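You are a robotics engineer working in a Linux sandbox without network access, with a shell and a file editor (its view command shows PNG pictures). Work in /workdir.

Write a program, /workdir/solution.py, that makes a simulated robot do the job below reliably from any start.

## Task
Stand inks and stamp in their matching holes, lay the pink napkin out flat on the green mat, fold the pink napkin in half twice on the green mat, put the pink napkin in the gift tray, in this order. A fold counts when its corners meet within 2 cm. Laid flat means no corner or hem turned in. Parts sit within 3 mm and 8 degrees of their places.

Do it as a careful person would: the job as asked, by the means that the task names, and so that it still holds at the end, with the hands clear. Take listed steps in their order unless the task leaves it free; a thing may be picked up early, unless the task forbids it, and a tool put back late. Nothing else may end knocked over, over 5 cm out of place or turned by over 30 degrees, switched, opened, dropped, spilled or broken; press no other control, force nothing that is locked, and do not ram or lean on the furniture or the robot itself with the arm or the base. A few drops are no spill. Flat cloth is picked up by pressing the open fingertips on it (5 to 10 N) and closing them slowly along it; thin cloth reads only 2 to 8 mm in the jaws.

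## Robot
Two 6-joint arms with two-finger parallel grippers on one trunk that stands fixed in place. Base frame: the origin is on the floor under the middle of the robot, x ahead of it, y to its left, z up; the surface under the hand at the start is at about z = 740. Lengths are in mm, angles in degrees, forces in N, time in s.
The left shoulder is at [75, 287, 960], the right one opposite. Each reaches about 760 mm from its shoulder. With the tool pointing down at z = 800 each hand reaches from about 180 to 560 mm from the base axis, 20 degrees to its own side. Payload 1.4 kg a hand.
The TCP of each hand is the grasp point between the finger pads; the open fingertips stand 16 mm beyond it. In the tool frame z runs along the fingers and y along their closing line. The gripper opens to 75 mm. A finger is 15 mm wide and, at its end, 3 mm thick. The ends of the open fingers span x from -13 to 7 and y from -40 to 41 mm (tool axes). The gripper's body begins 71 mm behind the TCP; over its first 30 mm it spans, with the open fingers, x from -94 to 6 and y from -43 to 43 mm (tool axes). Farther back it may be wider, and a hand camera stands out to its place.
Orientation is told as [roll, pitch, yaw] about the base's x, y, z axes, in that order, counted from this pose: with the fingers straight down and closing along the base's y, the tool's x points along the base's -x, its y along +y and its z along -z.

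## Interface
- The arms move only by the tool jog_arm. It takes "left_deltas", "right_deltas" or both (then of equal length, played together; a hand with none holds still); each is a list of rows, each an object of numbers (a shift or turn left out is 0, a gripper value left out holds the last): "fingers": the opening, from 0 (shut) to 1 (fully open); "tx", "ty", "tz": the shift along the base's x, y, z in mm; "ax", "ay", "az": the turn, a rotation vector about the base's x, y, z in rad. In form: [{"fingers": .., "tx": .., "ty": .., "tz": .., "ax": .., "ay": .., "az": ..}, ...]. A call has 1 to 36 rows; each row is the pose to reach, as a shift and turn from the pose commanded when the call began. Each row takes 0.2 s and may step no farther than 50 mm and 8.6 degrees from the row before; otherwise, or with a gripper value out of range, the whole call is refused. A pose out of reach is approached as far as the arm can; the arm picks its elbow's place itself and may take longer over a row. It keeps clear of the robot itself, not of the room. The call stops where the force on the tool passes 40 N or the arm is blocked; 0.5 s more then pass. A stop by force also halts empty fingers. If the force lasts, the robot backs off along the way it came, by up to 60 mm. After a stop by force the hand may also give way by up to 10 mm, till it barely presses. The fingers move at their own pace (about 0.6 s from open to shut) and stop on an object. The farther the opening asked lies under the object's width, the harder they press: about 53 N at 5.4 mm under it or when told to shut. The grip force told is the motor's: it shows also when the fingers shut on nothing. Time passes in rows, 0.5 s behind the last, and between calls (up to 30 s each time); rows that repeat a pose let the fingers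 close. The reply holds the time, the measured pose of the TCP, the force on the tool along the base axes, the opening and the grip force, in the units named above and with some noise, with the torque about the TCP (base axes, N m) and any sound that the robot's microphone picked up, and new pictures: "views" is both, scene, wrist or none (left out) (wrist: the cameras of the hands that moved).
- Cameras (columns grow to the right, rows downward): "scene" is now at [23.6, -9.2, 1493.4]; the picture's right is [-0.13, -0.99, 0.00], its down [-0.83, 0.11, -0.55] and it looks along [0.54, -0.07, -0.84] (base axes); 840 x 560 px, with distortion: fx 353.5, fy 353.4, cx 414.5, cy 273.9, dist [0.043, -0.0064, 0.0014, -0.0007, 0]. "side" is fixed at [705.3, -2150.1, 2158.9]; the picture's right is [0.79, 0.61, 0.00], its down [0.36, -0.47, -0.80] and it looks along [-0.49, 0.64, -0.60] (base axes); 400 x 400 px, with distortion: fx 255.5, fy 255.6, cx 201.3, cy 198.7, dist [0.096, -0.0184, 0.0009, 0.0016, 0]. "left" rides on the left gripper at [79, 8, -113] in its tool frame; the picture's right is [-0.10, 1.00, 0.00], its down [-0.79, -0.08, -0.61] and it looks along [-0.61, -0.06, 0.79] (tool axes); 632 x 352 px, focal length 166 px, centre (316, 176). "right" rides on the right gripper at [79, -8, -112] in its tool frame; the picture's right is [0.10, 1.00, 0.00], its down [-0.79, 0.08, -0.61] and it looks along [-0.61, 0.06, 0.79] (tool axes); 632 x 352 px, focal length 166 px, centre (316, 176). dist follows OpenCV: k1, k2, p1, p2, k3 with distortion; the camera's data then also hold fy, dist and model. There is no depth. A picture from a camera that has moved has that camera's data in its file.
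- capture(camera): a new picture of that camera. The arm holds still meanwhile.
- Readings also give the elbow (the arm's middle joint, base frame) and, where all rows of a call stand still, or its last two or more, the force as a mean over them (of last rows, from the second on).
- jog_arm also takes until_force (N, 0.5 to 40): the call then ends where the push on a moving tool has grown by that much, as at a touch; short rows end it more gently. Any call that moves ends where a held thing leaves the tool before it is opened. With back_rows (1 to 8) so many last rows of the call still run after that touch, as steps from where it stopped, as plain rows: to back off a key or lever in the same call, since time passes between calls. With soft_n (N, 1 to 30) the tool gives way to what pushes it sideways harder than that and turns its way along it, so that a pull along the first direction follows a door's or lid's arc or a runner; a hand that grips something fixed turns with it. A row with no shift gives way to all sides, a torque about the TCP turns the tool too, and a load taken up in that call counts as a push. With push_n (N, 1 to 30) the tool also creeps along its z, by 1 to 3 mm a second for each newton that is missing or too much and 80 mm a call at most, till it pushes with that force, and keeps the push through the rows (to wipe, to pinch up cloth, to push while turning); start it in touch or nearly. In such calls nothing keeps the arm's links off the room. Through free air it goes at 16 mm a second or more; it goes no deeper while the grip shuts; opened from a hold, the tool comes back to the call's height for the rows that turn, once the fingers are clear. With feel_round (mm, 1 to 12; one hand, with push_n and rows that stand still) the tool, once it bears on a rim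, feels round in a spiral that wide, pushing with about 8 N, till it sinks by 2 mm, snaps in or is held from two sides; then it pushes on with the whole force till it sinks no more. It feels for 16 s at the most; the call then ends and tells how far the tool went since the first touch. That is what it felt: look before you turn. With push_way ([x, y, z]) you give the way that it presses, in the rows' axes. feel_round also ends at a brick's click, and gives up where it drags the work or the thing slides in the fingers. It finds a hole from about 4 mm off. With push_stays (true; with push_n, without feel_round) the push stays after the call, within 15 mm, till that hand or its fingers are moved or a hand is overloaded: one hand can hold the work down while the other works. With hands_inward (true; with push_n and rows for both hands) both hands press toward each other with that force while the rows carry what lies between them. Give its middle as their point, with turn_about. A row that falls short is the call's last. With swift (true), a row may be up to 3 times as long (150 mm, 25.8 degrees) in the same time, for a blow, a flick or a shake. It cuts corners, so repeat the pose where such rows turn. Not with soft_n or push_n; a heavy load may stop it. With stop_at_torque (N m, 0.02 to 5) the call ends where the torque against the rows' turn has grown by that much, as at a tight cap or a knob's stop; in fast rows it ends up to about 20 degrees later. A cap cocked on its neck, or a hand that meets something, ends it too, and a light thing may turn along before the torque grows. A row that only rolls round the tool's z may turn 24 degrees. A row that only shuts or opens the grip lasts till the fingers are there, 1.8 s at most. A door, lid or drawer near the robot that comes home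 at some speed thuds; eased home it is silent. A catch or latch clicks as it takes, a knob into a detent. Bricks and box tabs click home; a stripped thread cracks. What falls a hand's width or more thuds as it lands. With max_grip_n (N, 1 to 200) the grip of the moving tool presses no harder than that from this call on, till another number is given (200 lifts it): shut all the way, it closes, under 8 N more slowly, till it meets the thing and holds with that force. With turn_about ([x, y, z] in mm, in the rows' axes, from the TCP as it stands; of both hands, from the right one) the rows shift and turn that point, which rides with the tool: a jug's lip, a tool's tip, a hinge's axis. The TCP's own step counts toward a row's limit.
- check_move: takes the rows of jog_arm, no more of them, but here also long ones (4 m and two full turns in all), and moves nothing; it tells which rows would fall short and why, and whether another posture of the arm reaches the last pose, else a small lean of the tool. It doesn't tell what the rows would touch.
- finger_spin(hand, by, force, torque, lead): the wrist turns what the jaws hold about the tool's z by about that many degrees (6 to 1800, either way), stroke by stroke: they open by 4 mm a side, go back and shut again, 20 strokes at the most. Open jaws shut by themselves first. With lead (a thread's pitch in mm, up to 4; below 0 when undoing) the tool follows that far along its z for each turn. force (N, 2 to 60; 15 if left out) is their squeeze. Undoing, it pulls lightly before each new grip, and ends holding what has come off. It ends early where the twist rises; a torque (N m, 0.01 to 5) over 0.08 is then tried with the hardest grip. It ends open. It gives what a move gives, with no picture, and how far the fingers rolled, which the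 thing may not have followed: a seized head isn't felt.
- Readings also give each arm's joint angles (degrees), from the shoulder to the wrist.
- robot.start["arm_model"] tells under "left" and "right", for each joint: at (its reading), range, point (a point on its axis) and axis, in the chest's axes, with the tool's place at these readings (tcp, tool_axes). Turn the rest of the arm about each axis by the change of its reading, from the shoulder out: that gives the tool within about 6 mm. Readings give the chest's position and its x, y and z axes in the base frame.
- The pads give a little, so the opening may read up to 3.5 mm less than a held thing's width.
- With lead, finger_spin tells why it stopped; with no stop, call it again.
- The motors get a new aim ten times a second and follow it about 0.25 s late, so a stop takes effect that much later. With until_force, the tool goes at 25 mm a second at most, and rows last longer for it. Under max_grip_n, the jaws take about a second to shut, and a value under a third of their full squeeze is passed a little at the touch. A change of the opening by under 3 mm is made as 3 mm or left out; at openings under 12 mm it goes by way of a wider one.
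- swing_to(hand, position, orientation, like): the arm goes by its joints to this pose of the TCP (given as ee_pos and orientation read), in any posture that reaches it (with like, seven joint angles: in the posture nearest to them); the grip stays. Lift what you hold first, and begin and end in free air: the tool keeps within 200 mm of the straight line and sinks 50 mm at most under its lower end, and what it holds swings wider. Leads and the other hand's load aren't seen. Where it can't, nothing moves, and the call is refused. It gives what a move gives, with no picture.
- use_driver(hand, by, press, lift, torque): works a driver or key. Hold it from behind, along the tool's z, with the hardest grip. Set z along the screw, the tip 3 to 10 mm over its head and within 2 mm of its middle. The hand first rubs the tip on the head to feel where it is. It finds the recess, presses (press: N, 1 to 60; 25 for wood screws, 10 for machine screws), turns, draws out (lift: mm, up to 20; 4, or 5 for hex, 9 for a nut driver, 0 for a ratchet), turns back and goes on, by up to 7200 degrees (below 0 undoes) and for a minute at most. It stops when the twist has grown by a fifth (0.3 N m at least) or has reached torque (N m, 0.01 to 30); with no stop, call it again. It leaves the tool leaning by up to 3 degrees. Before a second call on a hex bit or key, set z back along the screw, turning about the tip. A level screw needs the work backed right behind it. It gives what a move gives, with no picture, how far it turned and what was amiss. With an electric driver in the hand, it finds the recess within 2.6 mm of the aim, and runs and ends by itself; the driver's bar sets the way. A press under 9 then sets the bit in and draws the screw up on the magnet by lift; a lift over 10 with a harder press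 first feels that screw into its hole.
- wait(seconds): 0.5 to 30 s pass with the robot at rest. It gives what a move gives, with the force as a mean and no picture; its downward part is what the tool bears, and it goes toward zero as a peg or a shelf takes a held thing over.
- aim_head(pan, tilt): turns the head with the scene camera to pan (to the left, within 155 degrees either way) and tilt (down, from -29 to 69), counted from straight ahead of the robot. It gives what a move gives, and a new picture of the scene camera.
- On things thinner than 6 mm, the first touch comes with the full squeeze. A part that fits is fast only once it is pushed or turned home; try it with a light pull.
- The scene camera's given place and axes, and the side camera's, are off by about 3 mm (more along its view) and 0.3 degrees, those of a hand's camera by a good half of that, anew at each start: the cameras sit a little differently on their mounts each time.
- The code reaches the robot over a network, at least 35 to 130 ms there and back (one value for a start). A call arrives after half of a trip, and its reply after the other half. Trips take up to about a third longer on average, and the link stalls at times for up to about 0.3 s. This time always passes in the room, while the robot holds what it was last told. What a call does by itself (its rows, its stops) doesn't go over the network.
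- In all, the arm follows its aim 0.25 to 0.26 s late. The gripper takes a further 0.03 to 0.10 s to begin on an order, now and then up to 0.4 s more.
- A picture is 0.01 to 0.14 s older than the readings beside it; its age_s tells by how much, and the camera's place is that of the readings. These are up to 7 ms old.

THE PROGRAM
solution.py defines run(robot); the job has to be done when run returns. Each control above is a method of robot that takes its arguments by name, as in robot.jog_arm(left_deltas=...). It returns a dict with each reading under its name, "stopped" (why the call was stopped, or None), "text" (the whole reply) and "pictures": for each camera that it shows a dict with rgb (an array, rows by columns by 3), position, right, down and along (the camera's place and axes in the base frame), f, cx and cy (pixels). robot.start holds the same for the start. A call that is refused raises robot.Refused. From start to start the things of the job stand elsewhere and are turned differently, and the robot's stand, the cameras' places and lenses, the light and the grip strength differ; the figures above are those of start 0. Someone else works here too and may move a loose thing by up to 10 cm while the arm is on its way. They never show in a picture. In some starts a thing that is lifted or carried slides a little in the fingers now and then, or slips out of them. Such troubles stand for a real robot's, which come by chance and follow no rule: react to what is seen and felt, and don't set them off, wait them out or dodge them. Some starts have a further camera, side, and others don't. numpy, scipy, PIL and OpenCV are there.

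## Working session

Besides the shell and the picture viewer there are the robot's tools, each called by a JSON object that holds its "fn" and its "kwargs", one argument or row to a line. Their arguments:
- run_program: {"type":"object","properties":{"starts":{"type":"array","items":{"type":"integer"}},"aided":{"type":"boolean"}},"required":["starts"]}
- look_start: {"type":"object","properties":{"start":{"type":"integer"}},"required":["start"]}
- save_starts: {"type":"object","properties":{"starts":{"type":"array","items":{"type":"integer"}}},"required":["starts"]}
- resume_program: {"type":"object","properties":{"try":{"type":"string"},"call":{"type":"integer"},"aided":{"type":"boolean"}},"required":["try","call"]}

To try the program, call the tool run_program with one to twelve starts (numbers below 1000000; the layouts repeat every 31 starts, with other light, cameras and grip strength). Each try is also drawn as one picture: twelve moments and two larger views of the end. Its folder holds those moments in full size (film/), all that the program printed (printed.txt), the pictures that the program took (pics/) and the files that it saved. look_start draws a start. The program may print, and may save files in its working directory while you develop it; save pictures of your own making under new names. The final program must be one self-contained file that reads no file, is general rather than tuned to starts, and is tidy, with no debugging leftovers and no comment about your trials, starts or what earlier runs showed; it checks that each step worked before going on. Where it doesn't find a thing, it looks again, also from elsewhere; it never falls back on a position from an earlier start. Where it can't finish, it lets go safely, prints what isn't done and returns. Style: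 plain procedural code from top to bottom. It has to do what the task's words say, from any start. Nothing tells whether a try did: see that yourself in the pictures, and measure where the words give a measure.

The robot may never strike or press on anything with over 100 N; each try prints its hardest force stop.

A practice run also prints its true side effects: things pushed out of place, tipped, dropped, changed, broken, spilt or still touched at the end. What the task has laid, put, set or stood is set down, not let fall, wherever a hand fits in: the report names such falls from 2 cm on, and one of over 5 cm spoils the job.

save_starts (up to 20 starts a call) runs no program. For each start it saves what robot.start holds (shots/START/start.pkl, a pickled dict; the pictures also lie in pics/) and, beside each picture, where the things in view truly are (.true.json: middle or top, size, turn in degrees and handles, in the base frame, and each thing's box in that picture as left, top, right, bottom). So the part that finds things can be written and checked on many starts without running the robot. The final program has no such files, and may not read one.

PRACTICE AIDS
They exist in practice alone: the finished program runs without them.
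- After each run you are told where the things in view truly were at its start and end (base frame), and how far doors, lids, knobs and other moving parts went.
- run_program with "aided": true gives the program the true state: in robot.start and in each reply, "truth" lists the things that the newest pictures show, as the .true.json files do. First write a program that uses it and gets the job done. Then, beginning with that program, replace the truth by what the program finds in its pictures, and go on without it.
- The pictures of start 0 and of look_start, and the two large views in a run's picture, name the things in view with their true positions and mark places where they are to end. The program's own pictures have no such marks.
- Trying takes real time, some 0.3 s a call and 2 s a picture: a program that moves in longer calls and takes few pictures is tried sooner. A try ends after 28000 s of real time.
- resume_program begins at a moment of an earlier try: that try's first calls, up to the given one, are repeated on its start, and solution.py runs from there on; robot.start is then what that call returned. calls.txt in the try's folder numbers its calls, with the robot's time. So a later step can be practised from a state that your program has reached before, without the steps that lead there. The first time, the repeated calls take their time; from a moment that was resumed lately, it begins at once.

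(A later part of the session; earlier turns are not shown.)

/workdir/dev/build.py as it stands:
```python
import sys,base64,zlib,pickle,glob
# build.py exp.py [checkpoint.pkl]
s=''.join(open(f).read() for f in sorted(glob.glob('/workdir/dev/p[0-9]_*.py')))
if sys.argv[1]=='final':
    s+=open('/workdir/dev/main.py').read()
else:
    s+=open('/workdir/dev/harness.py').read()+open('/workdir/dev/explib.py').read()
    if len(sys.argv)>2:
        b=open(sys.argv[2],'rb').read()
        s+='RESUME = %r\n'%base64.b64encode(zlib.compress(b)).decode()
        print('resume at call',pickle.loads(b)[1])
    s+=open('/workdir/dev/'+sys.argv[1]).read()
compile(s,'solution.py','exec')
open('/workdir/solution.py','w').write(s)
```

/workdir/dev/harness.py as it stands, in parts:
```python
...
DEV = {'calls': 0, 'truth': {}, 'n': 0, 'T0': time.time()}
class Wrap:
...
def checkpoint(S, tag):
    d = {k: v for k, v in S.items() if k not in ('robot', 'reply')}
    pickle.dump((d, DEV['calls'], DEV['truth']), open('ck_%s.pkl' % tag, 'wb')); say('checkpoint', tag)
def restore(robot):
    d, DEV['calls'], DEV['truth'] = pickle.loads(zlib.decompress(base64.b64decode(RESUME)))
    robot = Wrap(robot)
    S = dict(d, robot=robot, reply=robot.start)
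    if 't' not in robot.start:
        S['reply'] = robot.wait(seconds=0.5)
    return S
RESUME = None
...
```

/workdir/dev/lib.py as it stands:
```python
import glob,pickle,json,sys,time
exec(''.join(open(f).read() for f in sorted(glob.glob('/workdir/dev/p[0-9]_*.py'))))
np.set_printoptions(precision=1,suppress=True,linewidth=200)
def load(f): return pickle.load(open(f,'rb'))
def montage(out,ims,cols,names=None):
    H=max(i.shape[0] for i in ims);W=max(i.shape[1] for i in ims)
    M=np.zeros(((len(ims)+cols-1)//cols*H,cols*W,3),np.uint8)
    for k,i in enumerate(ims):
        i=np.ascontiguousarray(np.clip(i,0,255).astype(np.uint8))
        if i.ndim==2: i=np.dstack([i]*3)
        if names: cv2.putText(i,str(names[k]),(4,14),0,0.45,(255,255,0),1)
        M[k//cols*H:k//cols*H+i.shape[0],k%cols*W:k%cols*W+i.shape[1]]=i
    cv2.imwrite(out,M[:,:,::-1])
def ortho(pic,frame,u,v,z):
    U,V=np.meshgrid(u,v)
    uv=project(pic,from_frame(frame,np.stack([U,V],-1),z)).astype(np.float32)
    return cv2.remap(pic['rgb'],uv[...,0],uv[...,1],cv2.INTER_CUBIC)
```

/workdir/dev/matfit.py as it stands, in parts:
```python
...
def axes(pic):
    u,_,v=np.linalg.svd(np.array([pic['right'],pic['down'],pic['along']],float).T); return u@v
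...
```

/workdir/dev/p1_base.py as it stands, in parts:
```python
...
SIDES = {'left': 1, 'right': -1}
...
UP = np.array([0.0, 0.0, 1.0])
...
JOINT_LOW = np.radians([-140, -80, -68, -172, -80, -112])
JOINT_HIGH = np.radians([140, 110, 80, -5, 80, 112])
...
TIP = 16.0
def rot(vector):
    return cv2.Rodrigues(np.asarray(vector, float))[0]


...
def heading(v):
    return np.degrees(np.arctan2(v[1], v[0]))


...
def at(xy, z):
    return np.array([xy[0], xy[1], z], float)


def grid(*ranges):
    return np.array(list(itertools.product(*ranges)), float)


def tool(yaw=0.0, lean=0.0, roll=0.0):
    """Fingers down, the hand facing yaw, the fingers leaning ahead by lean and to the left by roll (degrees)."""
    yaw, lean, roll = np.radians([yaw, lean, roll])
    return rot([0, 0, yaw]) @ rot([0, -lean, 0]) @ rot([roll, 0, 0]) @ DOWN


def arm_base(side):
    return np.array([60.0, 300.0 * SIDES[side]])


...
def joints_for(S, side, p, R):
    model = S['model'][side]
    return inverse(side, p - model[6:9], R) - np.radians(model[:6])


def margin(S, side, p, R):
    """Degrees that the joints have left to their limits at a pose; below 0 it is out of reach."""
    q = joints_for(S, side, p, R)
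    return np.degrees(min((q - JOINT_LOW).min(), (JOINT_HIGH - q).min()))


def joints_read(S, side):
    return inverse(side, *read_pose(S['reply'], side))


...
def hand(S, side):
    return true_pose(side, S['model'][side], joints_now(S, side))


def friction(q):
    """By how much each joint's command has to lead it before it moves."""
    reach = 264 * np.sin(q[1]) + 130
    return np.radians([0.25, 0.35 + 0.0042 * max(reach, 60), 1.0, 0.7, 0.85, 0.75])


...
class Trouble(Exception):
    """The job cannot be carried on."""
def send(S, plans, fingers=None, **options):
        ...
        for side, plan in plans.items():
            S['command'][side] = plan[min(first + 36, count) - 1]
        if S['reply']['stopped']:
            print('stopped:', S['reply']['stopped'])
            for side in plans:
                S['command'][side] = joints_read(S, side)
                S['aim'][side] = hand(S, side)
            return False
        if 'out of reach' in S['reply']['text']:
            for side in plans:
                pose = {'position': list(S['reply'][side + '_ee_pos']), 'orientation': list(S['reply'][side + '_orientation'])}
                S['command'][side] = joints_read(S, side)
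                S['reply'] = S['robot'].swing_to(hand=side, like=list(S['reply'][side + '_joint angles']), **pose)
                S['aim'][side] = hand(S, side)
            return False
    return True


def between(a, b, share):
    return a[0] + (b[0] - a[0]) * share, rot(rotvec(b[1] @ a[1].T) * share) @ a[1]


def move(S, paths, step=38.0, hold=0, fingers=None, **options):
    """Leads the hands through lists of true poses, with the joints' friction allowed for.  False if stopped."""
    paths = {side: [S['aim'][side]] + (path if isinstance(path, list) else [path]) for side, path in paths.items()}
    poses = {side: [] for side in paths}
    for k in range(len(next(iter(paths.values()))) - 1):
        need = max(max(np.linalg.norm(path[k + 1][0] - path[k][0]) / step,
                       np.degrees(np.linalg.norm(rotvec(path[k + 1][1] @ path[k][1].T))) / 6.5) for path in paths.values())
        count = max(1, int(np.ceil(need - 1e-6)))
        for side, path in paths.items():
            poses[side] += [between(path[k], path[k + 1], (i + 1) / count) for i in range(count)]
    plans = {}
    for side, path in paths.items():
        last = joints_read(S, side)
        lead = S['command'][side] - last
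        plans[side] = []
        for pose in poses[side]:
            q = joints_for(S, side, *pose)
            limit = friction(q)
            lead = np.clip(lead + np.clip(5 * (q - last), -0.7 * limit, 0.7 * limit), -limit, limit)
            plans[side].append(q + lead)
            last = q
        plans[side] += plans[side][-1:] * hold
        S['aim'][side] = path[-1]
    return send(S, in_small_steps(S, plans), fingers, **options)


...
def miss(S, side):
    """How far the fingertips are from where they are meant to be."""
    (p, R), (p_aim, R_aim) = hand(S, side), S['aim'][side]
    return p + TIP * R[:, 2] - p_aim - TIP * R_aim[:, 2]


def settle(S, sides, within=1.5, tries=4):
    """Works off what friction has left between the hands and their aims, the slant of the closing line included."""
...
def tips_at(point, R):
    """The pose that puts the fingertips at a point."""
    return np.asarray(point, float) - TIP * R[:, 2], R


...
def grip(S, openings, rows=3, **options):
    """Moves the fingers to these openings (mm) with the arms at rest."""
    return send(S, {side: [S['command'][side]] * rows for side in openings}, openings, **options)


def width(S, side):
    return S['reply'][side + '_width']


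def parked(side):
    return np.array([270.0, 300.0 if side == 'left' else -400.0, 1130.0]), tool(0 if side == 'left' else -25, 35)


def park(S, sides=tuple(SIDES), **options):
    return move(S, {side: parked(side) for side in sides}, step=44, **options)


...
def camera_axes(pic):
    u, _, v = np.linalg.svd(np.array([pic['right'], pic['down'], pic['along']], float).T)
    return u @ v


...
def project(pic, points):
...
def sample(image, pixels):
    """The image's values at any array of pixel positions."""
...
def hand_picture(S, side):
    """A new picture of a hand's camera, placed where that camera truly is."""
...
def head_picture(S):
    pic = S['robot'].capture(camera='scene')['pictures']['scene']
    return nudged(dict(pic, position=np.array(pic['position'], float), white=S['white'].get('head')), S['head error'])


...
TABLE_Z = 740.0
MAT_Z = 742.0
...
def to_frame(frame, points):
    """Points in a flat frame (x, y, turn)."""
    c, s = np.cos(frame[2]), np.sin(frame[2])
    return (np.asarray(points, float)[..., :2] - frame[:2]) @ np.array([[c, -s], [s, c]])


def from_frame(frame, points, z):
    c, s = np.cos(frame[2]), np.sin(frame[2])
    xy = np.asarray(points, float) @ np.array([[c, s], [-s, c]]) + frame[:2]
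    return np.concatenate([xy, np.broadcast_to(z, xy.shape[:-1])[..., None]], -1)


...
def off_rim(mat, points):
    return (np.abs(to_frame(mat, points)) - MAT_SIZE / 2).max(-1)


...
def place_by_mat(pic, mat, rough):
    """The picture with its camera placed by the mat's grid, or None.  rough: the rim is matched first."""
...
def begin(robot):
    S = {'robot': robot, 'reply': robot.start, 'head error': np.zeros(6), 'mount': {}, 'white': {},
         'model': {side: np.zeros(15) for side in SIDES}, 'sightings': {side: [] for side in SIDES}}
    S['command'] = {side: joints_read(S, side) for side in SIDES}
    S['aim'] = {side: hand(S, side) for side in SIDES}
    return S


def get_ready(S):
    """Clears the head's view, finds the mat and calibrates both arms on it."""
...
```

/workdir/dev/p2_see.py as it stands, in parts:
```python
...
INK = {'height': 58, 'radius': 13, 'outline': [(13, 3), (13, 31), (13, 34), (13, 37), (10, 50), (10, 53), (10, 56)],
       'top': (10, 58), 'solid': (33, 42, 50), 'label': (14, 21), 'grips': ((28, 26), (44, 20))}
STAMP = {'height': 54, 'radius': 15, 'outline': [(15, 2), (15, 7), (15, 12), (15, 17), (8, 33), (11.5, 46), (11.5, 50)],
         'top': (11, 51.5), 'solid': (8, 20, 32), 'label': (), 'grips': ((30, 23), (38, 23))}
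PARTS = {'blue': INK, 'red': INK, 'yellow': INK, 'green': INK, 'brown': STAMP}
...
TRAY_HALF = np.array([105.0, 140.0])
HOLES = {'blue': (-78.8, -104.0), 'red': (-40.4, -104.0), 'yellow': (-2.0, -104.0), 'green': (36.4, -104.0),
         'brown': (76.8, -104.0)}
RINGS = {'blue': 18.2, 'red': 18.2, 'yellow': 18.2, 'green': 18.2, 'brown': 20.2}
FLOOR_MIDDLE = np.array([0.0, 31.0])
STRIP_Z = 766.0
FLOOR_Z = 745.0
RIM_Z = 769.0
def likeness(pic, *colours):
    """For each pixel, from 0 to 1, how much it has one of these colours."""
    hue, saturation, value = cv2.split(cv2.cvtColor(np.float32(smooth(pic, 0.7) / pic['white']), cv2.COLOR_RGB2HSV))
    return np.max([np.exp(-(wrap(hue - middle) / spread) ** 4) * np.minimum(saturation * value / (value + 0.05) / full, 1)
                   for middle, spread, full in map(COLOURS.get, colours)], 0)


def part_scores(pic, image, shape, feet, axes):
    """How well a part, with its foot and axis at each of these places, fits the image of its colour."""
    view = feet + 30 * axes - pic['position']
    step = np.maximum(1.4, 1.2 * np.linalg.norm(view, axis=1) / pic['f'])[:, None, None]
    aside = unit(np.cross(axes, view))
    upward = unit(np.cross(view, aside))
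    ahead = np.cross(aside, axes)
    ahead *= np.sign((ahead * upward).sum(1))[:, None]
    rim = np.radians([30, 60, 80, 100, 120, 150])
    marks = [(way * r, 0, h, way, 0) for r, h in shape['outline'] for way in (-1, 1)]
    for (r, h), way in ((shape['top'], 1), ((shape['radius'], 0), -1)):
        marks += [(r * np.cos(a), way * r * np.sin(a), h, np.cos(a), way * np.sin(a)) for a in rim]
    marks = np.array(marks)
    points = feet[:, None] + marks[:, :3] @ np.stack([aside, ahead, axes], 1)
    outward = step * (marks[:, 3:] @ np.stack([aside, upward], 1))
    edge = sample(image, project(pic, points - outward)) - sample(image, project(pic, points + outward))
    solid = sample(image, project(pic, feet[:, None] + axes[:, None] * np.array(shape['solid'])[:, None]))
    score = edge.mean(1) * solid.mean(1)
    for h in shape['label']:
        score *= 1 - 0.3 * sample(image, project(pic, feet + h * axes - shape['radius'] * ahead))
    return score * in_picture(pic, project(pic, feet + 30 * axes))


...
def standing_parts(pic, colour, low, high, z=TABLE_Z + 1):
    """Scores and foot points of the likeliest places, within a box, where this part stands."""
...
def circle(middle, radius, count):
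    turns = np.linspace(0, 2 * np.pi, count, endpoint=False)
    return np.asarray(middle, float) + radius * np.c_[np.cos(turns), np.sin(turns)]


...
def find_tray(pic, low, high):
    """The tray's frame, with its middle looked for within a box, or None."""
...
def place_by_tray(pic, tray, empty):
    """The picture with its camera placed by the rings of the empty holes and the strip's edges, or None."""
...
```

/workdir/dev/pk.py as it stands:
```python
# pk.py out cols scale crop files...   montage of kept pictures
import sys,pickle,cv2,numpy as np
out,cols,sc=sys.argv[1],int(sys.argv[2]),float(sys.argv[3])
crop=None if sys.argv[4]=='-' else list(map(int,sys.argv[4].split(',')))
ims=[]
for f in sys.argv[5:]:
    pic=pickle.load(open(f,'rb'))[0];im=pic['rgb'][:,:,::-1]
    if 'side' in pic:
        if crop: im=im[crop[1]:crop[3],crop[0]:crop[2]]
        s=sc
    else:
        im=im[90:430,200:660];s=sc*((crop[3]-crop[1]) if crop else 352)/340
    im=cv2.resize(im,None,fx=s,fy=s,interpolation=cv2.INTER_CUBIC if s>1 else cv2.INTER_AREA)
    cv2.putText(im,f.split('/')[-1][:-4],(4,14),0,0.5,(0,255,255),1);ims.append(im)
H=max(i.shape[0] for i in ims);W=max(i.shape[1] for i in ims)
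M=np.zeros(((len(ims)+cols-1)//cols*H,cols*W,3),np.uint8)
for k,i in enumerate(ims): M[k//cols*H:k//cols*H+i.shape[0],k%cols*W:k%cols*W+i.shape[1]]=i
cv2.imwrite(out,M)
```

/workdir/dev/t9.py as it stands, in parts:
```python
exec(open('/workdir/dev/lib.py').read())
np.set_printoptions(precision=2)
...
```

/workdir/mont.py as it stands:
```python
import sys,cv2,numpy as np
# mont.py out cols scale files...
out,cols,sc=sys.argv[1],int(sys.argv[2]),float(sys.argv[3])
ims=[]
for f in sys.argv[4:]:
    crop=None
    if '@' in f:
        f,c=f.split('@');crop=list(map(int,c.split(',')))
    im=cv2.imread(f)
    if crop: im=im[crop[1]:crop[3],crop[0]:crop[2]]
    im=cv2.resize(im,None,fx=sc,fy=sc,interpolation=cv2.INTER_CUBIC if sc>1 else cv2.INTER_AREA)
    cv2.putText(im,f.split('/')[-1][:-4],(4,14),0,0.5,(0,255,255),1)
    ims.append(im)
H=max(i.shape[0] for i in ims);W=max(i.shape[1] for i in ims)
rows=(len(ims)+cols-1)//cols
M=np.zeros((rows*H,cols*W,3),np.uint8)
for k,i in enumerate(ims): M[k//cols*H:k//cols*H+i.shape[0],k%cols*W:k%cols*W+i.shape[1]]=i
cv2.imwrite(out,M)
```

```bash
cd /workdir && python3 - <<'EOF'
s=open('dev/p1_base.py').read()
s=s.replace('''            q = joints_for(S, side, *pose)
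            limit = friction(q)''','''            q = np.clip(joints_for(S, side, *pose), JOINT_LOW, JOINT_HIGH)
            limit = friction(q)''')
s=s.replace('''        if 'out of reach' in S['reply']['text']:
            for side in plans:
                pose = {'position': list(S['reply'][side + '_ee_pos']), 'orientation': list(S['reply'][side + '_orientation'])}
                S['command'][side] = joints_read(S, side)
                S['reply'] = S['robot'].swing_to(hand=side, like=list(S['reply'][side + '_joint angles']), **pose)
                S['aim'][side] = hand(S, side)
            return False
    return True
''','''        if 'out of reach' in S['reply']['text']:
            for side in plans:
                start_afresh(S, side)
            return False
    return True


def start_afresh(S, side):
    """Makes the command known again, after the robot has changed it by itself, by swinging to where the hand is."""
    reply = S['reply']
    S['command'][side] = joints_read(S, side)
    try:
        S['reply'] = S['robot'].swing_to(hand=side, position=list(reply[side + '_ee_pos']), like=list(reply[side + '_joint angles']),
                                         orientation=list(reply[side + '_orientation']))
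    except S['robot'].Refused as refusal:
        print('refused:', refusal)
    S['aim'][side] = hand(S, side)
''')
open('dev/p1_base.py','w').write(s)
s=open('dev/p2_see.py').read()
s=s.replace("'top': (10, 58), 'solid'","'ends': ((10, 58), (13, 0)), 'solid'").replace("'top': (11, 51.5), 'solid'","'ends': ((11, 51), (15, 3)), 'solid'")
s=s.replace("in ((shape['top'], 1), ((shape['radius'], 0), -1)):","in zip(shape['ends'], (1, -1)):")
s=s.replace("[(15, 2), (15, 7), (15, 12), (15, 17), (8, 33)","[(15, 5), (15, 9), (15, 13), (15, 18), (8, 33)")
s=s.replace("STRIP_Z = 766.0","STRIP_Z = 767.0").replace("18.2, 'red': 18.2, 'yellow': 18.2, 'green': 18.2, 'brown': 20.2","18.4, 'red': 18.4, 'yellow': 18.4, 'green': 18.4, 'brown': 20.4")
open('dev/p2_see.py','w').write(s)
s=open('dev/build.py').read()
s=s.replace("    s+=open('/workdir/dev/main.py').read()\n","    s+=open('/workdir/dev/main.py').read()\n    s=''.join(l for l in s.splitlines(True) if '#DEV' not in l)\n")
open('dev/build.py','w').write(s)
s=open('dev/lib.py').read()
s+='''
def say(*a): print(*a)
def keep(S,pic,tag=''): return pic
'''
open('dev/lib.py','w').write(s)
EOF
cat > dev/p3_parts.py <<'EOF'


# ---------------------------------------------------------------- keeping clear of things

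WALL_FROM_MAT = 545.0
TRUNK_X = 170.0


def hand_points(opening):
    """Points on the fingers, the gripper's body and the camera, in the tool's axes."""
    points = [(7 - share * (20 + 0.8 * (TIP - z)), way * (opening / 2 + outer * thick), z)
              for z, thick in ((16, 3), (6, 7), (-4, 11), (-14, 15), (-26, 21), (-40, 30), (-55, 38))
              for share in (0, 0.33, 0.67, 1) for way in (-1, 1) for outer in (0, 1)]
    return np.vstack([points, grid([-94, -70, -45, -20, 6], [-43, -20, 0, 20, 43], [-71]),
                      grid([62, 85, 108], [-26, 0, 26], [-95, -140])])


def off_tray(S, points):
    """How far points are from the tray, seen from above."""
    return np.linalg.norm(np.maximum(np.abs(to_frame(S['tray'], points)) - TRAY_HALF, 0), axis=-1)


def room(S, side, pose, points, spared=None):
    """How far these points of the hand, and the arm, keep from the table, wall, trunk, tray and standing things."""
    p, R = pose
    points = points @ R.T + p
    pan, shoulder, elbow, wrist = joints_for(S, side, p, R)[:4]
    link = rot([0, 0, pan]) @ rot([0, shoulder + elbow + wrist, 0])
    motors = p + R @ [-44, 0, -166] + np.array([[105, 0, 0], [0, 0, 74], [0, 0, -50]]) @ link.T
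    gaps = [points[:, 2].min() - MAT_Z,
            S['mat'][1] + WALL_FROM_MAT - max(points[:, 1].max(), motors[:, 1].max() + 45),
            np.maximum(points[:, 0] - TRUNK_X, 860 - points[:, 2]).min(),
            np.maximum(off_tray(S, points), points[:, 2] - RIM_Z + 6).min()]
    posts = [(*foot[:2], 13, foot[2] + 40) for colour, foot in S['feet'].items() if colour != spared]
    posts += [(*foot[:2], 11.5, foot[2] + 58) for colour, foot in S['feet'].items() if colour != spared]
    for x, y, radius, top in posts + S['heap']:
        gaps.append(np.maximum(np.hypot(points[:, 0] - x, points[:, 1] - y) - radius, points[:, 2] - top).min())
    return min(gaps)


def best_grasp(S, side, colour, foot, leans, grips, play):
    """The cheapest (cost, yaw, lean, grip) for holding a part that stands at foot, the fingers opened by play."""
    bearing = heading(foot[:2] - arm_base(side))
    best = (np.inf, None, None, None)
    for height, size in grips:
        points = hand_points(size + play)
        for turn, lean in grid(np.arange(-90, 91, 10), leans):
            cost = abs(turn) / 12 + abs(lean - 12) / 5 + (height - 28) / 2
            if cost < best[0]:
                R = tool(bearing + turn, lean)
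                low, high = tips_at(foot + UP * height, R), tips_at(foot + UP * (height + 70), R)
                spare = min(margin(S, side, *low), margin(S, side, *high))
                if spare > 3:
                    gap = min(room(S, side, low, points, colour), room(S, side, high, points, colour))
                    cost += 0.6 * max(14 - spare, 0) + 0.8 * max(10 - gap, 0) + 5 * max(3 - gap, 0)
                    best = min(best, (cost, bearing + turn, lean, (height, size)), key=lambda entry: entry[0])
    return best


def travel(S, side, goal, clear=870.0, **options):
    """Takes an empty hand up, across and down to a pose, its fingertips at least this high on the way."""
    start = S['aim'][side]
    over = [(at(p, max(p[2], clear - TIP * R[2, 2])), R) for p, R in (start, goal)]
    way = [over[0]] if start[0][2] < over[0][0][2] - 5 else []
    if start[0][2] > over[1][0][2] + 120:
        way.append((at(0.3 * start[0] + 0.7 * goal[0], over[1][0][2] + 70), between(start, goal, 0.7)[1]))
    return move(S, {side: way + [over[1], goal]}, step=42, **options)


def withdraw(S, sides=tuple(SIDES)):
    """Lifts the hands straight up and parks them."""
    paths = {}
    for side in sides:
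        p, R = S['aim'][side]
        if np.linalg.norm(p - parked(side)[0]) > 10:
            paths[side] = [(at(p, max(p[2], 880)), R), parked(side)]
    if paths and not move(S, paths, step=44, hold=1):
        park(S, sides)


# ---------------------------------------------------------------- standing the inks and the stamp in their holes

def hole_place(S, colour):
    return from_frame(S['tray'], HOLES[colour], FLOOR_Z)


def survey(S):
    """Looks for the tray, the parts and the napkin's heap with the head camera."""
    withdraw(S)
    pic = head_picture(S)
    keep(S, pic, 'survey')  #DEV
    middle = S['mat'][:2]
    tray = find_tray(pic, middle + [-200, 120], middle + [250, 500])
    if tray is None:
        raise Trouble('the gift tray is not in view')
    S['tray'], S['feet'] = tray, {colour: hole_place({'tray': tray}, colour) for colour in S['placed']}
    for colour in PARTS:
        if colour not in S['placed']:
            found = standing_parts(pic, colour, middle + [-240, -600], middle + [330, 200])
            found = [foot for score, foot in found if score > 0.3 and off_tray(S, foot) > 10]
            if found:
                S['feet'][colour] = found[0]
    cells = from_frame(S['mat'], grid(np.arange(-220, 380, 30), np.arange(-560, 300, 30)), TABLE_Z + 15)
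    pink = sample(cv2.blur(likeness(pic, 'pink'), (7, 7)), project(pic, cells)) > 0.6
    S['heap'] = [(x, y, 22, 795) for x, y, _ in cells[pink]]


def sight_part(S, side, colour, foot, reach):
    """Where the hand's camera sees the part standing, near a place, or None."""
    pic = hand_picture(S, side)
    keep(S, pic, colour)  #DEV
    found = standing_parts(pic, colour, foot - reach, foot + reach, foot[2])
    say('sight', colour, [(round(float(a), 2), b - foot) for a, b in found[:2]])  #DEV
    return found[0][1] if found and found[0][0] > 0.3 else None


def take_part(S, side, colour, yaw, lean, hold):
    """Grips a standing part.  Gives its foot and axis in the tool's axes, or None if it is not in the hand."""
    foot, R, (height, size) = S['feet'][colour], tool(yaw, lean), hold
    if not travel(S, side, tips_at(foot + UP * 85, R), hold=1, fingers={side: size + 20}):
        return None
    seen = sight_part(S, side, colour, foot, 40)
    if seen is None or np.linalg.norm(seen - foot) > 20:
        return None
    move(S, {side: tips_at(seen + UP * 66, R)}, step=20, hold=1)
    settle(S, [side], 3, 2)
    if not move(S, {side: tips_at(seen + UP * height, R)}, step=15, hold=1):
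        return None
    settle(S, [side], 2, 3)
    seen = sight_part(S, side, colour, seen, 20)
    if seen is None:
        return None
    move(S, {side: tips_at(seen + UP * height, R)}, hold=1)
    settle(S, [side], 1.5, 3)
    grip(S, {side: [size + 10, size + 3, 0, 0, 0]}, rows=5)
    say('gripped', width(S, side), miss(S, side))  #DEV
    if not size - 7 < width(S, side) < size + 7:
        grip(S, {side: size + 20})
        return None
    pic = hand_picture(S, side)
    keep(S, pic, 'held')  #DEV
    exact = place_by_mat(pic, S['mat'], False) if off_rim(S['mat'], seen) < 0 else None
    found = standing_parts(exact or pic, colour, seen - 12, seen + 12, MAT_Z if exact else foot[2])
    p, R = hand(S, side)
    if exact:
        back = camera_axes(pic) @ camera_axes(exact).T
        p, R = exact['position'] + back.T @ (p - pic['position']), back.T @ R
    seen = found[0][1] if found and found[0][0] > 0.25 else at(p + TIP * R[:, 2], foot[2])
    say('held', exact is not None, found[:1], R.T @ (seen - p - TIP * R[:, 2]), np.degrees(R.T @ UP - tool(yaw, lean).T @ UP))  #DEV
    return {'foot': R.T @ (seen - p), 'axis': R.T @ UP, 'width': width(S, side), 'lean': lean}


def holding(held, foot, yaw):
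    """The hand's pose that has the held part upright with its foot at a point."""
    R = tool(yaw, held['lean'])
    R = rot(np.cross(R @ held['axis'], UP)) @ R
    return foot - R @ held['foot'], R


def still_held(S, side, held):
    return width(S, side) > held['width'] - 8


def carry_part(S, side, colour, held, foot, yaw):
    """Carries the held part to a point, as low as the things on the way allow.  False if it got lost."""
    start, goal = S['aim'][side], holding(held, foot, yaw)
    ring = np.c_[circle((0, 0), PARTS[colour]['radius'], 8), np.zeros(8)]
    points = np.vstack([hand_points(held['width']), held['foot'] + ring @ start[1]])
    low = (start[0] + start[1] @ held['foot'])[2]
    for z in (758, 785, 820):
        way = [(start[0] + UP * (max(z, foot[2]) - low), start[1]), (goal[0] + UP * max(z - foot[2], 0), goal[1])]
        if all(room(S, side, between(*way, share), points, colour) > 12 for share in np.linspace(0.06, 0.94, 24)):
            break
    say('carry at', z)  #DEV
    return (move(S, {side: way[0]}, step=18) and move(S, {side: [way[1], goal]}, step=28, hold=1)
            and still_held(S, side, held))


def let_go(S, side, opening):
    """Opens the fingers a little and lifts them off what they held."""
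    grip(S, {side: opening}, rows=4)
    p, R = hand(S, side)
    S['aim'][side] = p, R
    move(S, {side: (p + UP * 50, R)}, step=14)


def hand_over(S, colour, lean, hold):
    """The right hand stands the part on a free spot of the mat where the left hand can take it."""
    spots = from_frame(S['mat'], grid(np.arange(-150, 100, 25), np.arange(-175, 176, 25)), MAT_Z)
    others = [foot[:2] for name, foot in S['feet'].items() if name != colour] + [post[:2] for post in S['heap']]
    free = np.minimum(off_tray(S, spots), np.linalg.norm(spots[:, None, :2] - np.reshape(others + [(0, 0)], (1, -1, 2)), axis=2).min(1))
    far = np.max([np.linalg.norm(spots[:, :2] - arm_base(side), axis=1) for side in SIDES], 0)
    options = []
    for spot in spots[np.argsort(np.maximum(far, 420) + 4 * np.maximum(90 - free, 0))[:6]]:
        options.append((best_grasp(S, 'left', colour, spot, [lean], [hold], 20)[0] + 0.5 * len(options), spot))
    spot = min(options, key=lambda option: option[0])[1]
    _, yaw, lean, hold = best_grasp(S, 'right', colour, S['feet'][colour], np.arange(-12, 50, 6), PARTS[colour]['grips'], 20)
    say('hand over', colour, spot, yaw, lean, hold)  #DEV
    if yaw is None:
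        raise Trouble(f'the {colour} part is out of reach')
    held = take_part(S, 'right', colour, yaw, lean, hold)
    if held:
        yaw = best_grasp(S, 'right', colour, spot, [lean], [hold], 20)[1]
        if carry_part(S, 'right', colour, held, spot + UP * 12, heading(spot[:2] - arm_base('right')) if yaw is None else yaw):
            move(S, {'right': (S['aim']['right'][0] - UP * 17, S['aim']['right'][1])}, step=6, hold=2)
            say('set down', miss(S, 'right'))  #DEV
        let_go(S, 'right', hold[1] + 20)


def sight_hole(S, colour):
    """The hole's mouth as the left hand's camera sees it, or None."""
    pic = hand_picture(S, 'left')
    keep(S, pic, 'hole')  #DEV
    seen = place_by_tray(pic, S['tray'], [name for name in HOLES if name not in S['placed']])
    if seen is None:
        return None
    mouth = from_frame(S['tray'], HOLES[colour], STRIP_Z)
    return pic['position'] + camera_axes(pic) @ camera_axes(seen).T @ (mouth - seen['position'])


def insert_part(S, colour, held, yaw):
    """Lowers the part in the left hand into its hole and lets it go there.  False if it is still in the hand."""
    def foot():
        p, R = hand(S, 'left')
        return p + R @ held['foot']

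    for _ in range(3):
        mouth = sight_hole(S, colour)
        say('mouth', mouth, None if mouth is None else foot() - mouth)  #DEV
        if mouth is None:
            return False
        move(S, {'left': holding(held, mouth + UP * 6, yaw)}, step=10, hold=1)
        settle(S, ['left'], 1.0, 4)
        say('above', foot() - mouth)  #DEV
        m2 = sight_hole(S, colour)  #DEV
        say('again', None if m2 is None else foot() - m2)  #DEV
        move(S, {'left': holding(held, mouth - UP * 10, yaw)}, step=4, hold=2)
        say('down', foot() - mouth, S['reply']['left_force'])  #DEV
        keep(S, hand_picture(S, 'left'), 'down')  #DEV
        if foot()[2] < mouth[2] - 4:
            move(S, {'left': holding(held, mouth - UP * 34, yaw)}, step=6, hold=2)
            say('home', foot() - mouth, S['reply']['left_force'])  #DEV
        else:
            S['reply'] = S['robot'].jog_arm(left_deltas=[{}] * 10, push_n=10, push_way=[0, 0, -1], feel_round=4)
            say('felt', foot() - mouth, S['reply']['left_force'], S['reply']['stopped'])  #DEV
        keep(S, hand_picture(S, 'left'), 'home')  #DEV
        if foot()[2] < mouth[2] - 15:
            grip(S, {'left': held['width'] + 10}, rows=4)
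            S['reply'] = S['robot'].jog_arm(left_deltas=[{'tz': 12.0 * k} for k in range(1, 7)])
            start_afresh(S, 'left')
            return True
        S['reply'] = S['robot'].jog_arm(left_deltas=[{'tz': 12.0 * k} for k in range(1, 4)])
        start_afresh(S, 'left')
    return False


def stand_parts(S):
    S['placed'] = []
    for _ in range(30):
        survey(S)
        todo = [colour for colour in PARTS if colour not in S['placed']]
        if not todo:
            return
        colour = max(todo, key=lambda name: np.linalg.norm(hole_place(S, name)[:2] - arm_base('left')))
        hole = hole_place(S, colour)
        cost, yaw, lean, hold = best_grasp(S, 'left', colour, hole, np.arange(-6, 58, 4), PARTS[colour]['grips'], 8)
        say('==', colour, hole, cost, yaw, lean, hold, S['feet'].get(colour))  #DEV
        cost, pick_yaw = best_grasp(S, 'left', colour, S['feet'][colour], [lean], [hold], 20)[:2]
        if pick_yaw is None or off_rim(S['mat'], S['feet'][colour]) > -20:
            hand_over(S, colour, lean, hold)
            continue
        held = take_part(S, 'left', colour, pick_yaw, lean, hold)
        if held and carry_part(S, 'left', colour, held, at(hole, STRIP_Z + 20), yaw) and insert_part(S, colour, held, yaw):
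            S['placed'].append(colour)
        else:
            raise Trouble('failed')
EOF
cat > dev/exp9.py <<'EOF'
def run(robot):
    if RESUME: S=restore(robot)
    else:
        S=begin(Wrap(robot));get_ready(S);checkpoint(S,'ready')
    try: stand_parts(S)
    except Trouble as e: say('TROUBLE',e)
    checkpoint(S,'parts')
EOF
python3 dev/build.py exp9.py
```

```text
(no output)
```

{"fn": "run_program", "kwargs": {
  "starts": [3,12],
  "aided": true
}}

```text
start 3: the program ran to its end; ended at 146 s after 104 calls; force stops 0; side effects: kit brown is still touched; picture: runs/013_start3/film.png
truly, at the start (base frame, mm): gift tray middle [474.0, 189.0, 755.0], turned -77.0 degrees; blue ink bottle middle [432.0, -309.0, 769.0], turned -1.0 degrees; red ink bottle middle [343.0, -348.0, 769.0], turned -65.0 degrees; yellow ink bottle middle [521.0, -435.0, 769.0], turned 25.0 degrees; green ink bottle middle [272.0, -208.0, 769.0], turned -44.0 degrees; snowflake stamp middle [342.0, -461.0, 767.0], turned -3.0 degrees; pink napkin middle [615.0, -313.0, 757.0], its own corners [[602.0, -212.0, 744.0], [616.0, -328.0, 746.0], [668.0, -441.0, 741.0], [701.0, -274.0, 741.0]], 25% lying open; green mat top [475.0, -50.0, 742.0], turned -90.0 degrees; gift tray top [504.0, 196.0, 746.0], turned -77.0 degrees; green album page middle [396.0, -565.0, 755.0], turned -87.0 degrees; purple album page middle [482.0, -565.0, 755.0], turned -88.0 degrees
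truly, at the end (base frame, mm): gift tray middle [474.0, 189.0, 755.0], turned -77.0 degrees; blue ink bottle middle [432.0, -309.0, 769.0], turned -1.0 degrees; red ink bottle middle [343.0, -348.0, 769.0], turned -65.0 degrees; yellow ink bottle middle [521.0, -435.0, 769.0], turned 25.0 degrees; green ink bottle middle [272.0, -208.0, 769.0], turned -44.0 degrees; snowflake stamp middle [381.0, 95.0, 791.0], turned 91.0 degrees; pink napkin middle [615.0, -313.0, 757.0], its own corners [[602.0, -212.0, 744.0], [616.0, -328.0, 746.0], [668.0, -441.0, 741.0], [701.0, -274.0, 741.0]], 25% lying open; green mat top [475.0, -50.0, 742.0], turned -90.0 degrees; gift tray top [504.0, 196.0, 746.0], turned -77.0 degrees; green album page middle [396.0, -565.0, 755.0], turned -87.0 degrees
[28 54s r42] checkpoint ready
[29 54s r45] == brown [388.1  89.9 745. ] 1.4 -32.639275017694615 10.0 (30, 23) [ 347.3 -464.9  741. ]
[29 54s r45] hand over brown [328.1 -26.2 742. ] -29.85478883899221 12.0 (30, 23)
[31 58s r48] sight brown [(0.61, array([-1.2, -3.6,  0. ])), (0.16, array([-17.6,   5.6,   0. ]))]
[38 65s r53] sight brown [(0.69, array([0.2, 1.9, 0. ])), (0.12, array([-22.4,  12.7,   0. ]))]
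[42 70s r56] gripped 21.5 [-0.2 -0.2  0. ]
[43 70s r58] held False [(np.float32(0.62279844), array([ 345.7, -466.6,  741. ]))] [ 6.6 -0.1 29.3] [ 0.  0. -0.]
[43 70s r58] carry at 820
[46 78s r66] set down [-3.3 -4.1  7. ]
[50 85s r73] == brown [388.7  90.  745. ] 1.4 -32.577359557527416 10.0 (30, 23) [327.7 -35.2 741. ]
[52 89s r76] sight brown [(0.46, array([-0.5, -6.6,  0. ])), (0.19, array([-9.3,  7.5,  0. ]))]
[58 96s r81] sight brown [(0.62, array([ 1.3, -0.5,  0. ])), (0.1, array([ 15.8, -15.8,   0. ]))]
[63 102s r86] gripped 20.5 [ 0.6 -0.4  0.6]
[64 102s r87] held True [(np.float32(0.4723426), array([328.3, -40.3, 742. ]))] [ 5.3 -1.9 26.9] [-0.1  0.5  0. ]
[64 102s r87] carry at 758
[67 107s r92] mouth [389.6  89.4 768.2] [-4.6  3.2 15.1]
[72 112s r96] above [-2.4  1.1  5.1]
[73 112s r98] again [-2.4  1.4  5.2]
[74 114s r99] down [-2.3  0.5 -6.2] [-0.6, -0.3, 8.1]
[76 117s r103] home [-1.5  0.3 -8.3] [-2.7, 2.0, 19.3]
[80 120s r108] mouth [389.7  88.7 766.3] [ 0.2  0.9 -3.4]
[85 125s r113] above [-0.9  1.   4.9]
[86 126s r114] again [-0.3  0.2  4.3]
[87 128s r116] down [-0.5  0.  -4.8] [1.8, -0.8, 9.0]
[89 130s r120] home [ 1.1  0.9 -6.5] [-0.2, 0.3, 19.6]
[93 134s r125] mouth [390.1  88.8 766.2] [ 1.6 -1.  -3.6]
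[97 138s r129] above [-0.3  0.4  6.2]
[98 139s r130] again [0.1 0.2 4.9]
[99 140s r132] down [-3.4  1.2 -4.6] [-0.1, 0.5, 7.6]
[101 143s r134] home [-2.4  0.6 -6.4] [1.9, -0.7, 21.2]
[104 146s r139] TROUBLE failed
[104 146s r139] checkpoint parts

start 12: the program crashed; ended at 87 s after 52 calls; force stops 0; side effects: none; picture: runs/013_start12/film.png
truly, at the start (base frame, mm): gift tray middle [527.0, 440.0, 753.0], turned 86.0 degrees; blue ink bottle middle [292.0, -225.0, 769.0], turned 163.0 degrees; red ink bottle middle [413.0, -246.0, 769.0], turned 160.0 degrees; yellow ink bottle middle [461.0, -322.0, 769.0], turned -49.0 degrees; green ink bottle middle [351.0, -220.0, 769.0], turned -1.0 degrees; snowflake stamp middle [395.0, -333.0, 767.0], turned 3.0 degrees; pink napkin middle [587.0, -209.0, 758.0], its own corners [[543.0, -123.0, 744.0], [531.0, -212.0, 741.0], [647.0, -341.0, 741.0], [688.0, -144.0, 741.0]], 31% lying open; green mat top [475.0, 50.0, 742.0], turned -90.0 degrees; gift tray top [496.0, 443.0, 744.0], turned 86.0 degrees; green album page middle [396.0, -465.0, 755.0], turned -87.0 degrees; purple album page middle [482.0, -465.0, 755.0], turned -88.0 degrees
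truly, at the end (base frame, mm): gift tray middle [527.0, 440.0, 753.0], turned 86.0 degrees; blue ink bottle middle [292.0, -225.0, 769.0], turned 163.0 degrees; red ink bottle middle [413.0, -246.0, 769.0], turned 160.0 degrees; yellow ink bottle middle [461.0, -322.0, 769.0], turned -49.0 degrees; green ink bottle middle [351.0, -220.0, 769.0], turned -1.0 degrees; snowflake stamp middle [322.0, -4.0, 769.0], turned 57.0 degrees; pink napkin middle [587.0, -209.0, 758.0], its own corners [[543.0, -123.0, 744.0], [531.0, -212.0, 741.0], [647.0, -341.0, 741.0], [688.0, -144.0, 741.0]], 31% lying open; green mat top [475.0, 50.0, 742.0], turned -90.0 degrees; gift tray top [496.0, 443.0, 744.0], turned 86.0 degrees; green album page middle [396.0, -465.0, 755.0], turned -87.0 degrees; purple album page middle [482.0, -465.0, 755.0], turned -88.0 degrees; ribbed drying rest middle [485.0, -465.0, 746.0], turned -90.0 degrees; white album page middle [396.0, -603.0, 755.0], turned -89.0 degrees
[28 54s r44] checkpoint ready
[29 54s r47] == brown [631.8 510.2 745. ] 6.931480259436103 20.186526367623767 34.0 (30, 23) [ 397.7 -334.5  741. ]
[29 54s r47] hand over brown [324.7   0.2 742. ] -5.83026503450142 12.0 (30, 23)
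[31 59s r50] sight brown [(0.67, array([ 0.7, -0. ,  0. ])), (0.19, array([-17. ,   0.4,   0. ]))]
[39 67s r56] sight brown [(0.71, array([-1.1,  0.4,  0. ])), (0.2, array([-17.2,  -3.1,   0. ]))]
[44 72s r60] gripped 21.6 [-2.   0.  -0.6]
[45 73s r62] held False [(np.float32(0.6998298), array([ 397.9, -334.1,  741. ]))] [ 3.7  0.6 29.4] [ 0.3 -0.3 -0.1]
[45 73s r62] carry at 820
[48 80s r70] set down [-2.8 -1.3  6.6]
[52 87s r76] == brown [631.7 510.2 745. ] 6.931480259436103 20.188963285531457 34.0 (30, 23) None
Traceback (most recent call last):
  File "solution.py", line 1072, in run
    try: stand_parts(S)
         ~~~~~~~~~~~^^^
  File "solution.py", line 998, in stand_parts
    cost, pick_yaw = best_grasp(S, 'left', colour, S['feet'][colour], [lean], [hold], 20)[:2]
                                                   ~~~~~~~~~^^^^^^^^
KeyError: 'brown'
```

```bash
cd /workdir && ls runs/013_start3 | tr '\n' ' '; python3 dev/pk.py pics/a.png 5 2.2 250,60,390,210 runs/013_start3/p0{38,43,58,64,67,73,75,77,88,90}_*.pkl; python3 mont.py pics/b.png 1 1 runs/013_start12/film.png
```

```text
calls.txt ck_parts.pkl ck_ready.pkl film film.png p029_head_survey.pkl p031_right_brown.pkl p038_right_brown.pkl p043_right_held.pkl p050_head_survey.pkl p052_left_brown.pkl p058_left_brown.pkl p064_left_held.pkl p067_left_hole.pkl p073_left_hole.pkl p075_left_down.pkl p077_left_home.pkl p080_left_hole.pkl p086_left_hole.pkl p088_left_down.pkl p090_left_home.pkl p093_left_hole.pkl p098_left_hole.pkl p100_left_down.pkl p102_left_home.pkl pics printed.txt solution.py 
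```

View /workdir/pics/a.png

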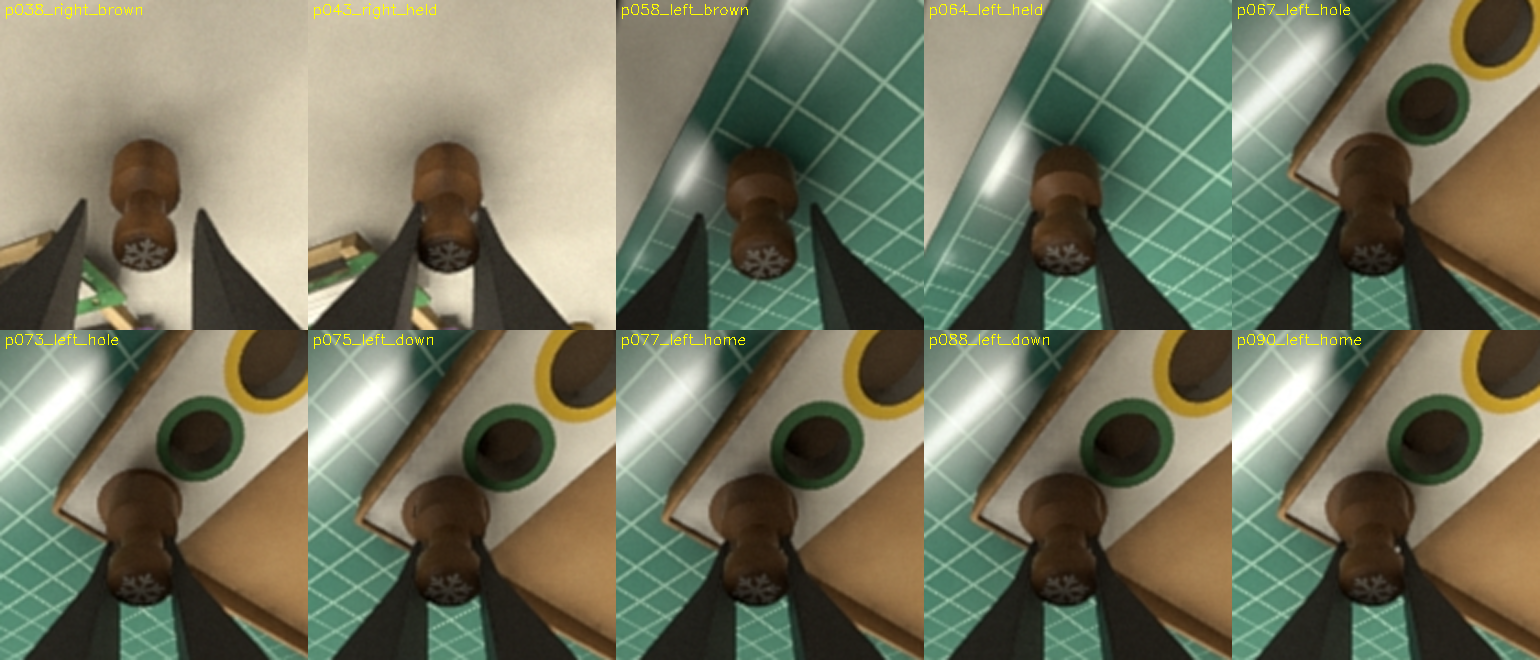

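```bash
cd /workdir && cat > dev/t10.py <<'EOF'
exec(open('/workdir/dev/lib.py').read())
S=load('runs/013_start3/ck_parts.pkl')[0]
ims=[];names=[]
for n in ('064_left_held','067_left_hole','073_left_hole','075_left_down','077_left_home','098_left_hole'):
    pic,T,H,W,mat=load(f'runs/013_start3/p{n}.pkl');p,R=H['left']
    print(n,T['snowflake stamp'],T['gift tray'])
    k=6;x0,y0=275,100
    im=cv2.resize(pic['rgb'][y0:y0+95,x0:x0+85],None,fx=k,fy=k,interpolation=cv2.INTER_CUBIC);im=(255*(im/255)**0.6).astype(np.uint8)
    def draw(pc,P,col):
        for q in project(pc,P): cv2.circle(im,(int((q[0]-x0+.5)*k),int((q[1]-y0+.5)*k)),1,col,-1)
    foot=p+R@[5.3,-1.9,42.9]
    for r,h in ((15,0),(15,20),(11.5,47),(8,54)): draw(pic,np.c_[circle(foot[:2],r,40),np.full(40,foot[2]+h)],(0,255,255))
    if 'held' not in n:
        seen=place_by_tray(pic,S['tray'],list(HOLES))
        for r in (20.4,15.5): draw(seen,from_frame(S['tray'],circle(HOLES['brown'],r,50),STRIP_Z),(255,0,0))
        print(foot)
    ims.append(im);names.append(n)
montage('pics/a.png',ims,3,names)
EOF
python3 dev/t10.py | cut -c1-260
```

```text
064_left_held {'name': 'snowflake stamp', 'centre': [323.0, -35.0, 770.0], 'size': [30.0, 30.0, 54.0], 'yaw': 73.0, 'tilt': 2, 'foot_top_z': [742.0, 798.0]} {'name': 'gift tray', 'centre': [474.0, 189.0, 755.0], 'size': [210.0, 280.0, 26.0], 'yaw': -77.0, 'til
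067_left_hole {'name': 'snowflake stamp', 'centre': [378.0, 97.0, 811.0], 'size': [30.0, 30.0, 54.0], 'yaw': 92.0, 'tilt': 3, 'foot_top_z': [783.0, 839.0]} {'name': 'gift tray', 'centre': [474.0, 189.0, 755.0], 'size': [210.0, 280.0, 26.0], 'yaw': -77.0, 'tilt
[384.9  92.5 783.3]
073_left_hole {'name': 'snowflake stamp', 'centre': [380.0, 96.0, 801.0], 'size': [30.0, 30.0, 54.0], 'yaw': 92.0, 'tilt': 2, 'foot_top_z': [774.0, 829.0]} {'name': 'gift tray', 'centre': [474.0, 189.0, 755.0], 'size': [210.0, 280.0, 26.0], 'yaw': -77.0, 'tilt
[387.   90.5 773.3]
075_left_down {'name': 'snowflake stamp', 'centre': [381.0, 96.0, 791.0], 'size': [30.0, 30.0, 54.0], 'yaw': 92.0, 'tilt': 2, 'foot_top_z': [763.0, 819.0]} {'name': 'gift tray', 'centre': [474.0, 189.0, 755.0], 'size': [210.0, 280.0, 26.0], 'yaw': -77.0, 'tilt
[387.4  89.9 762. ]
077_left_home {'name': 'snowflake stamp', 'centre': [382.0, 95.0, 791.0], 'size': [30.0, 30.0, 54.0], 'yaw': 92.0, 'tilt': 2, 'foot_top_z': [763.0, 818.0]} {'name': 'gift tray', 'centre': [474.0, 189.0, 755.0], 'size': [210.0, 280.0, 26.0], 'yaw': -77.0, 'tilt
[388.5  89.3 760. ]
098_left_hole {'name': 'snowflake stamp', 'centre': [381.0, 95.0, 800.0], 'size': [30.0, 30.0, 54.0], 'yaw': 92.0, 'tilt': 3, 'foot_top_z': [772.0, 829.0]} {'name': 'gift tray', 'centre': [474.0, 189.0, 755.0], 'size': [210.0, 280.0, 26.0], 'yaw': -77.0, 'tilt
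[389.9  89.  772.2]
```

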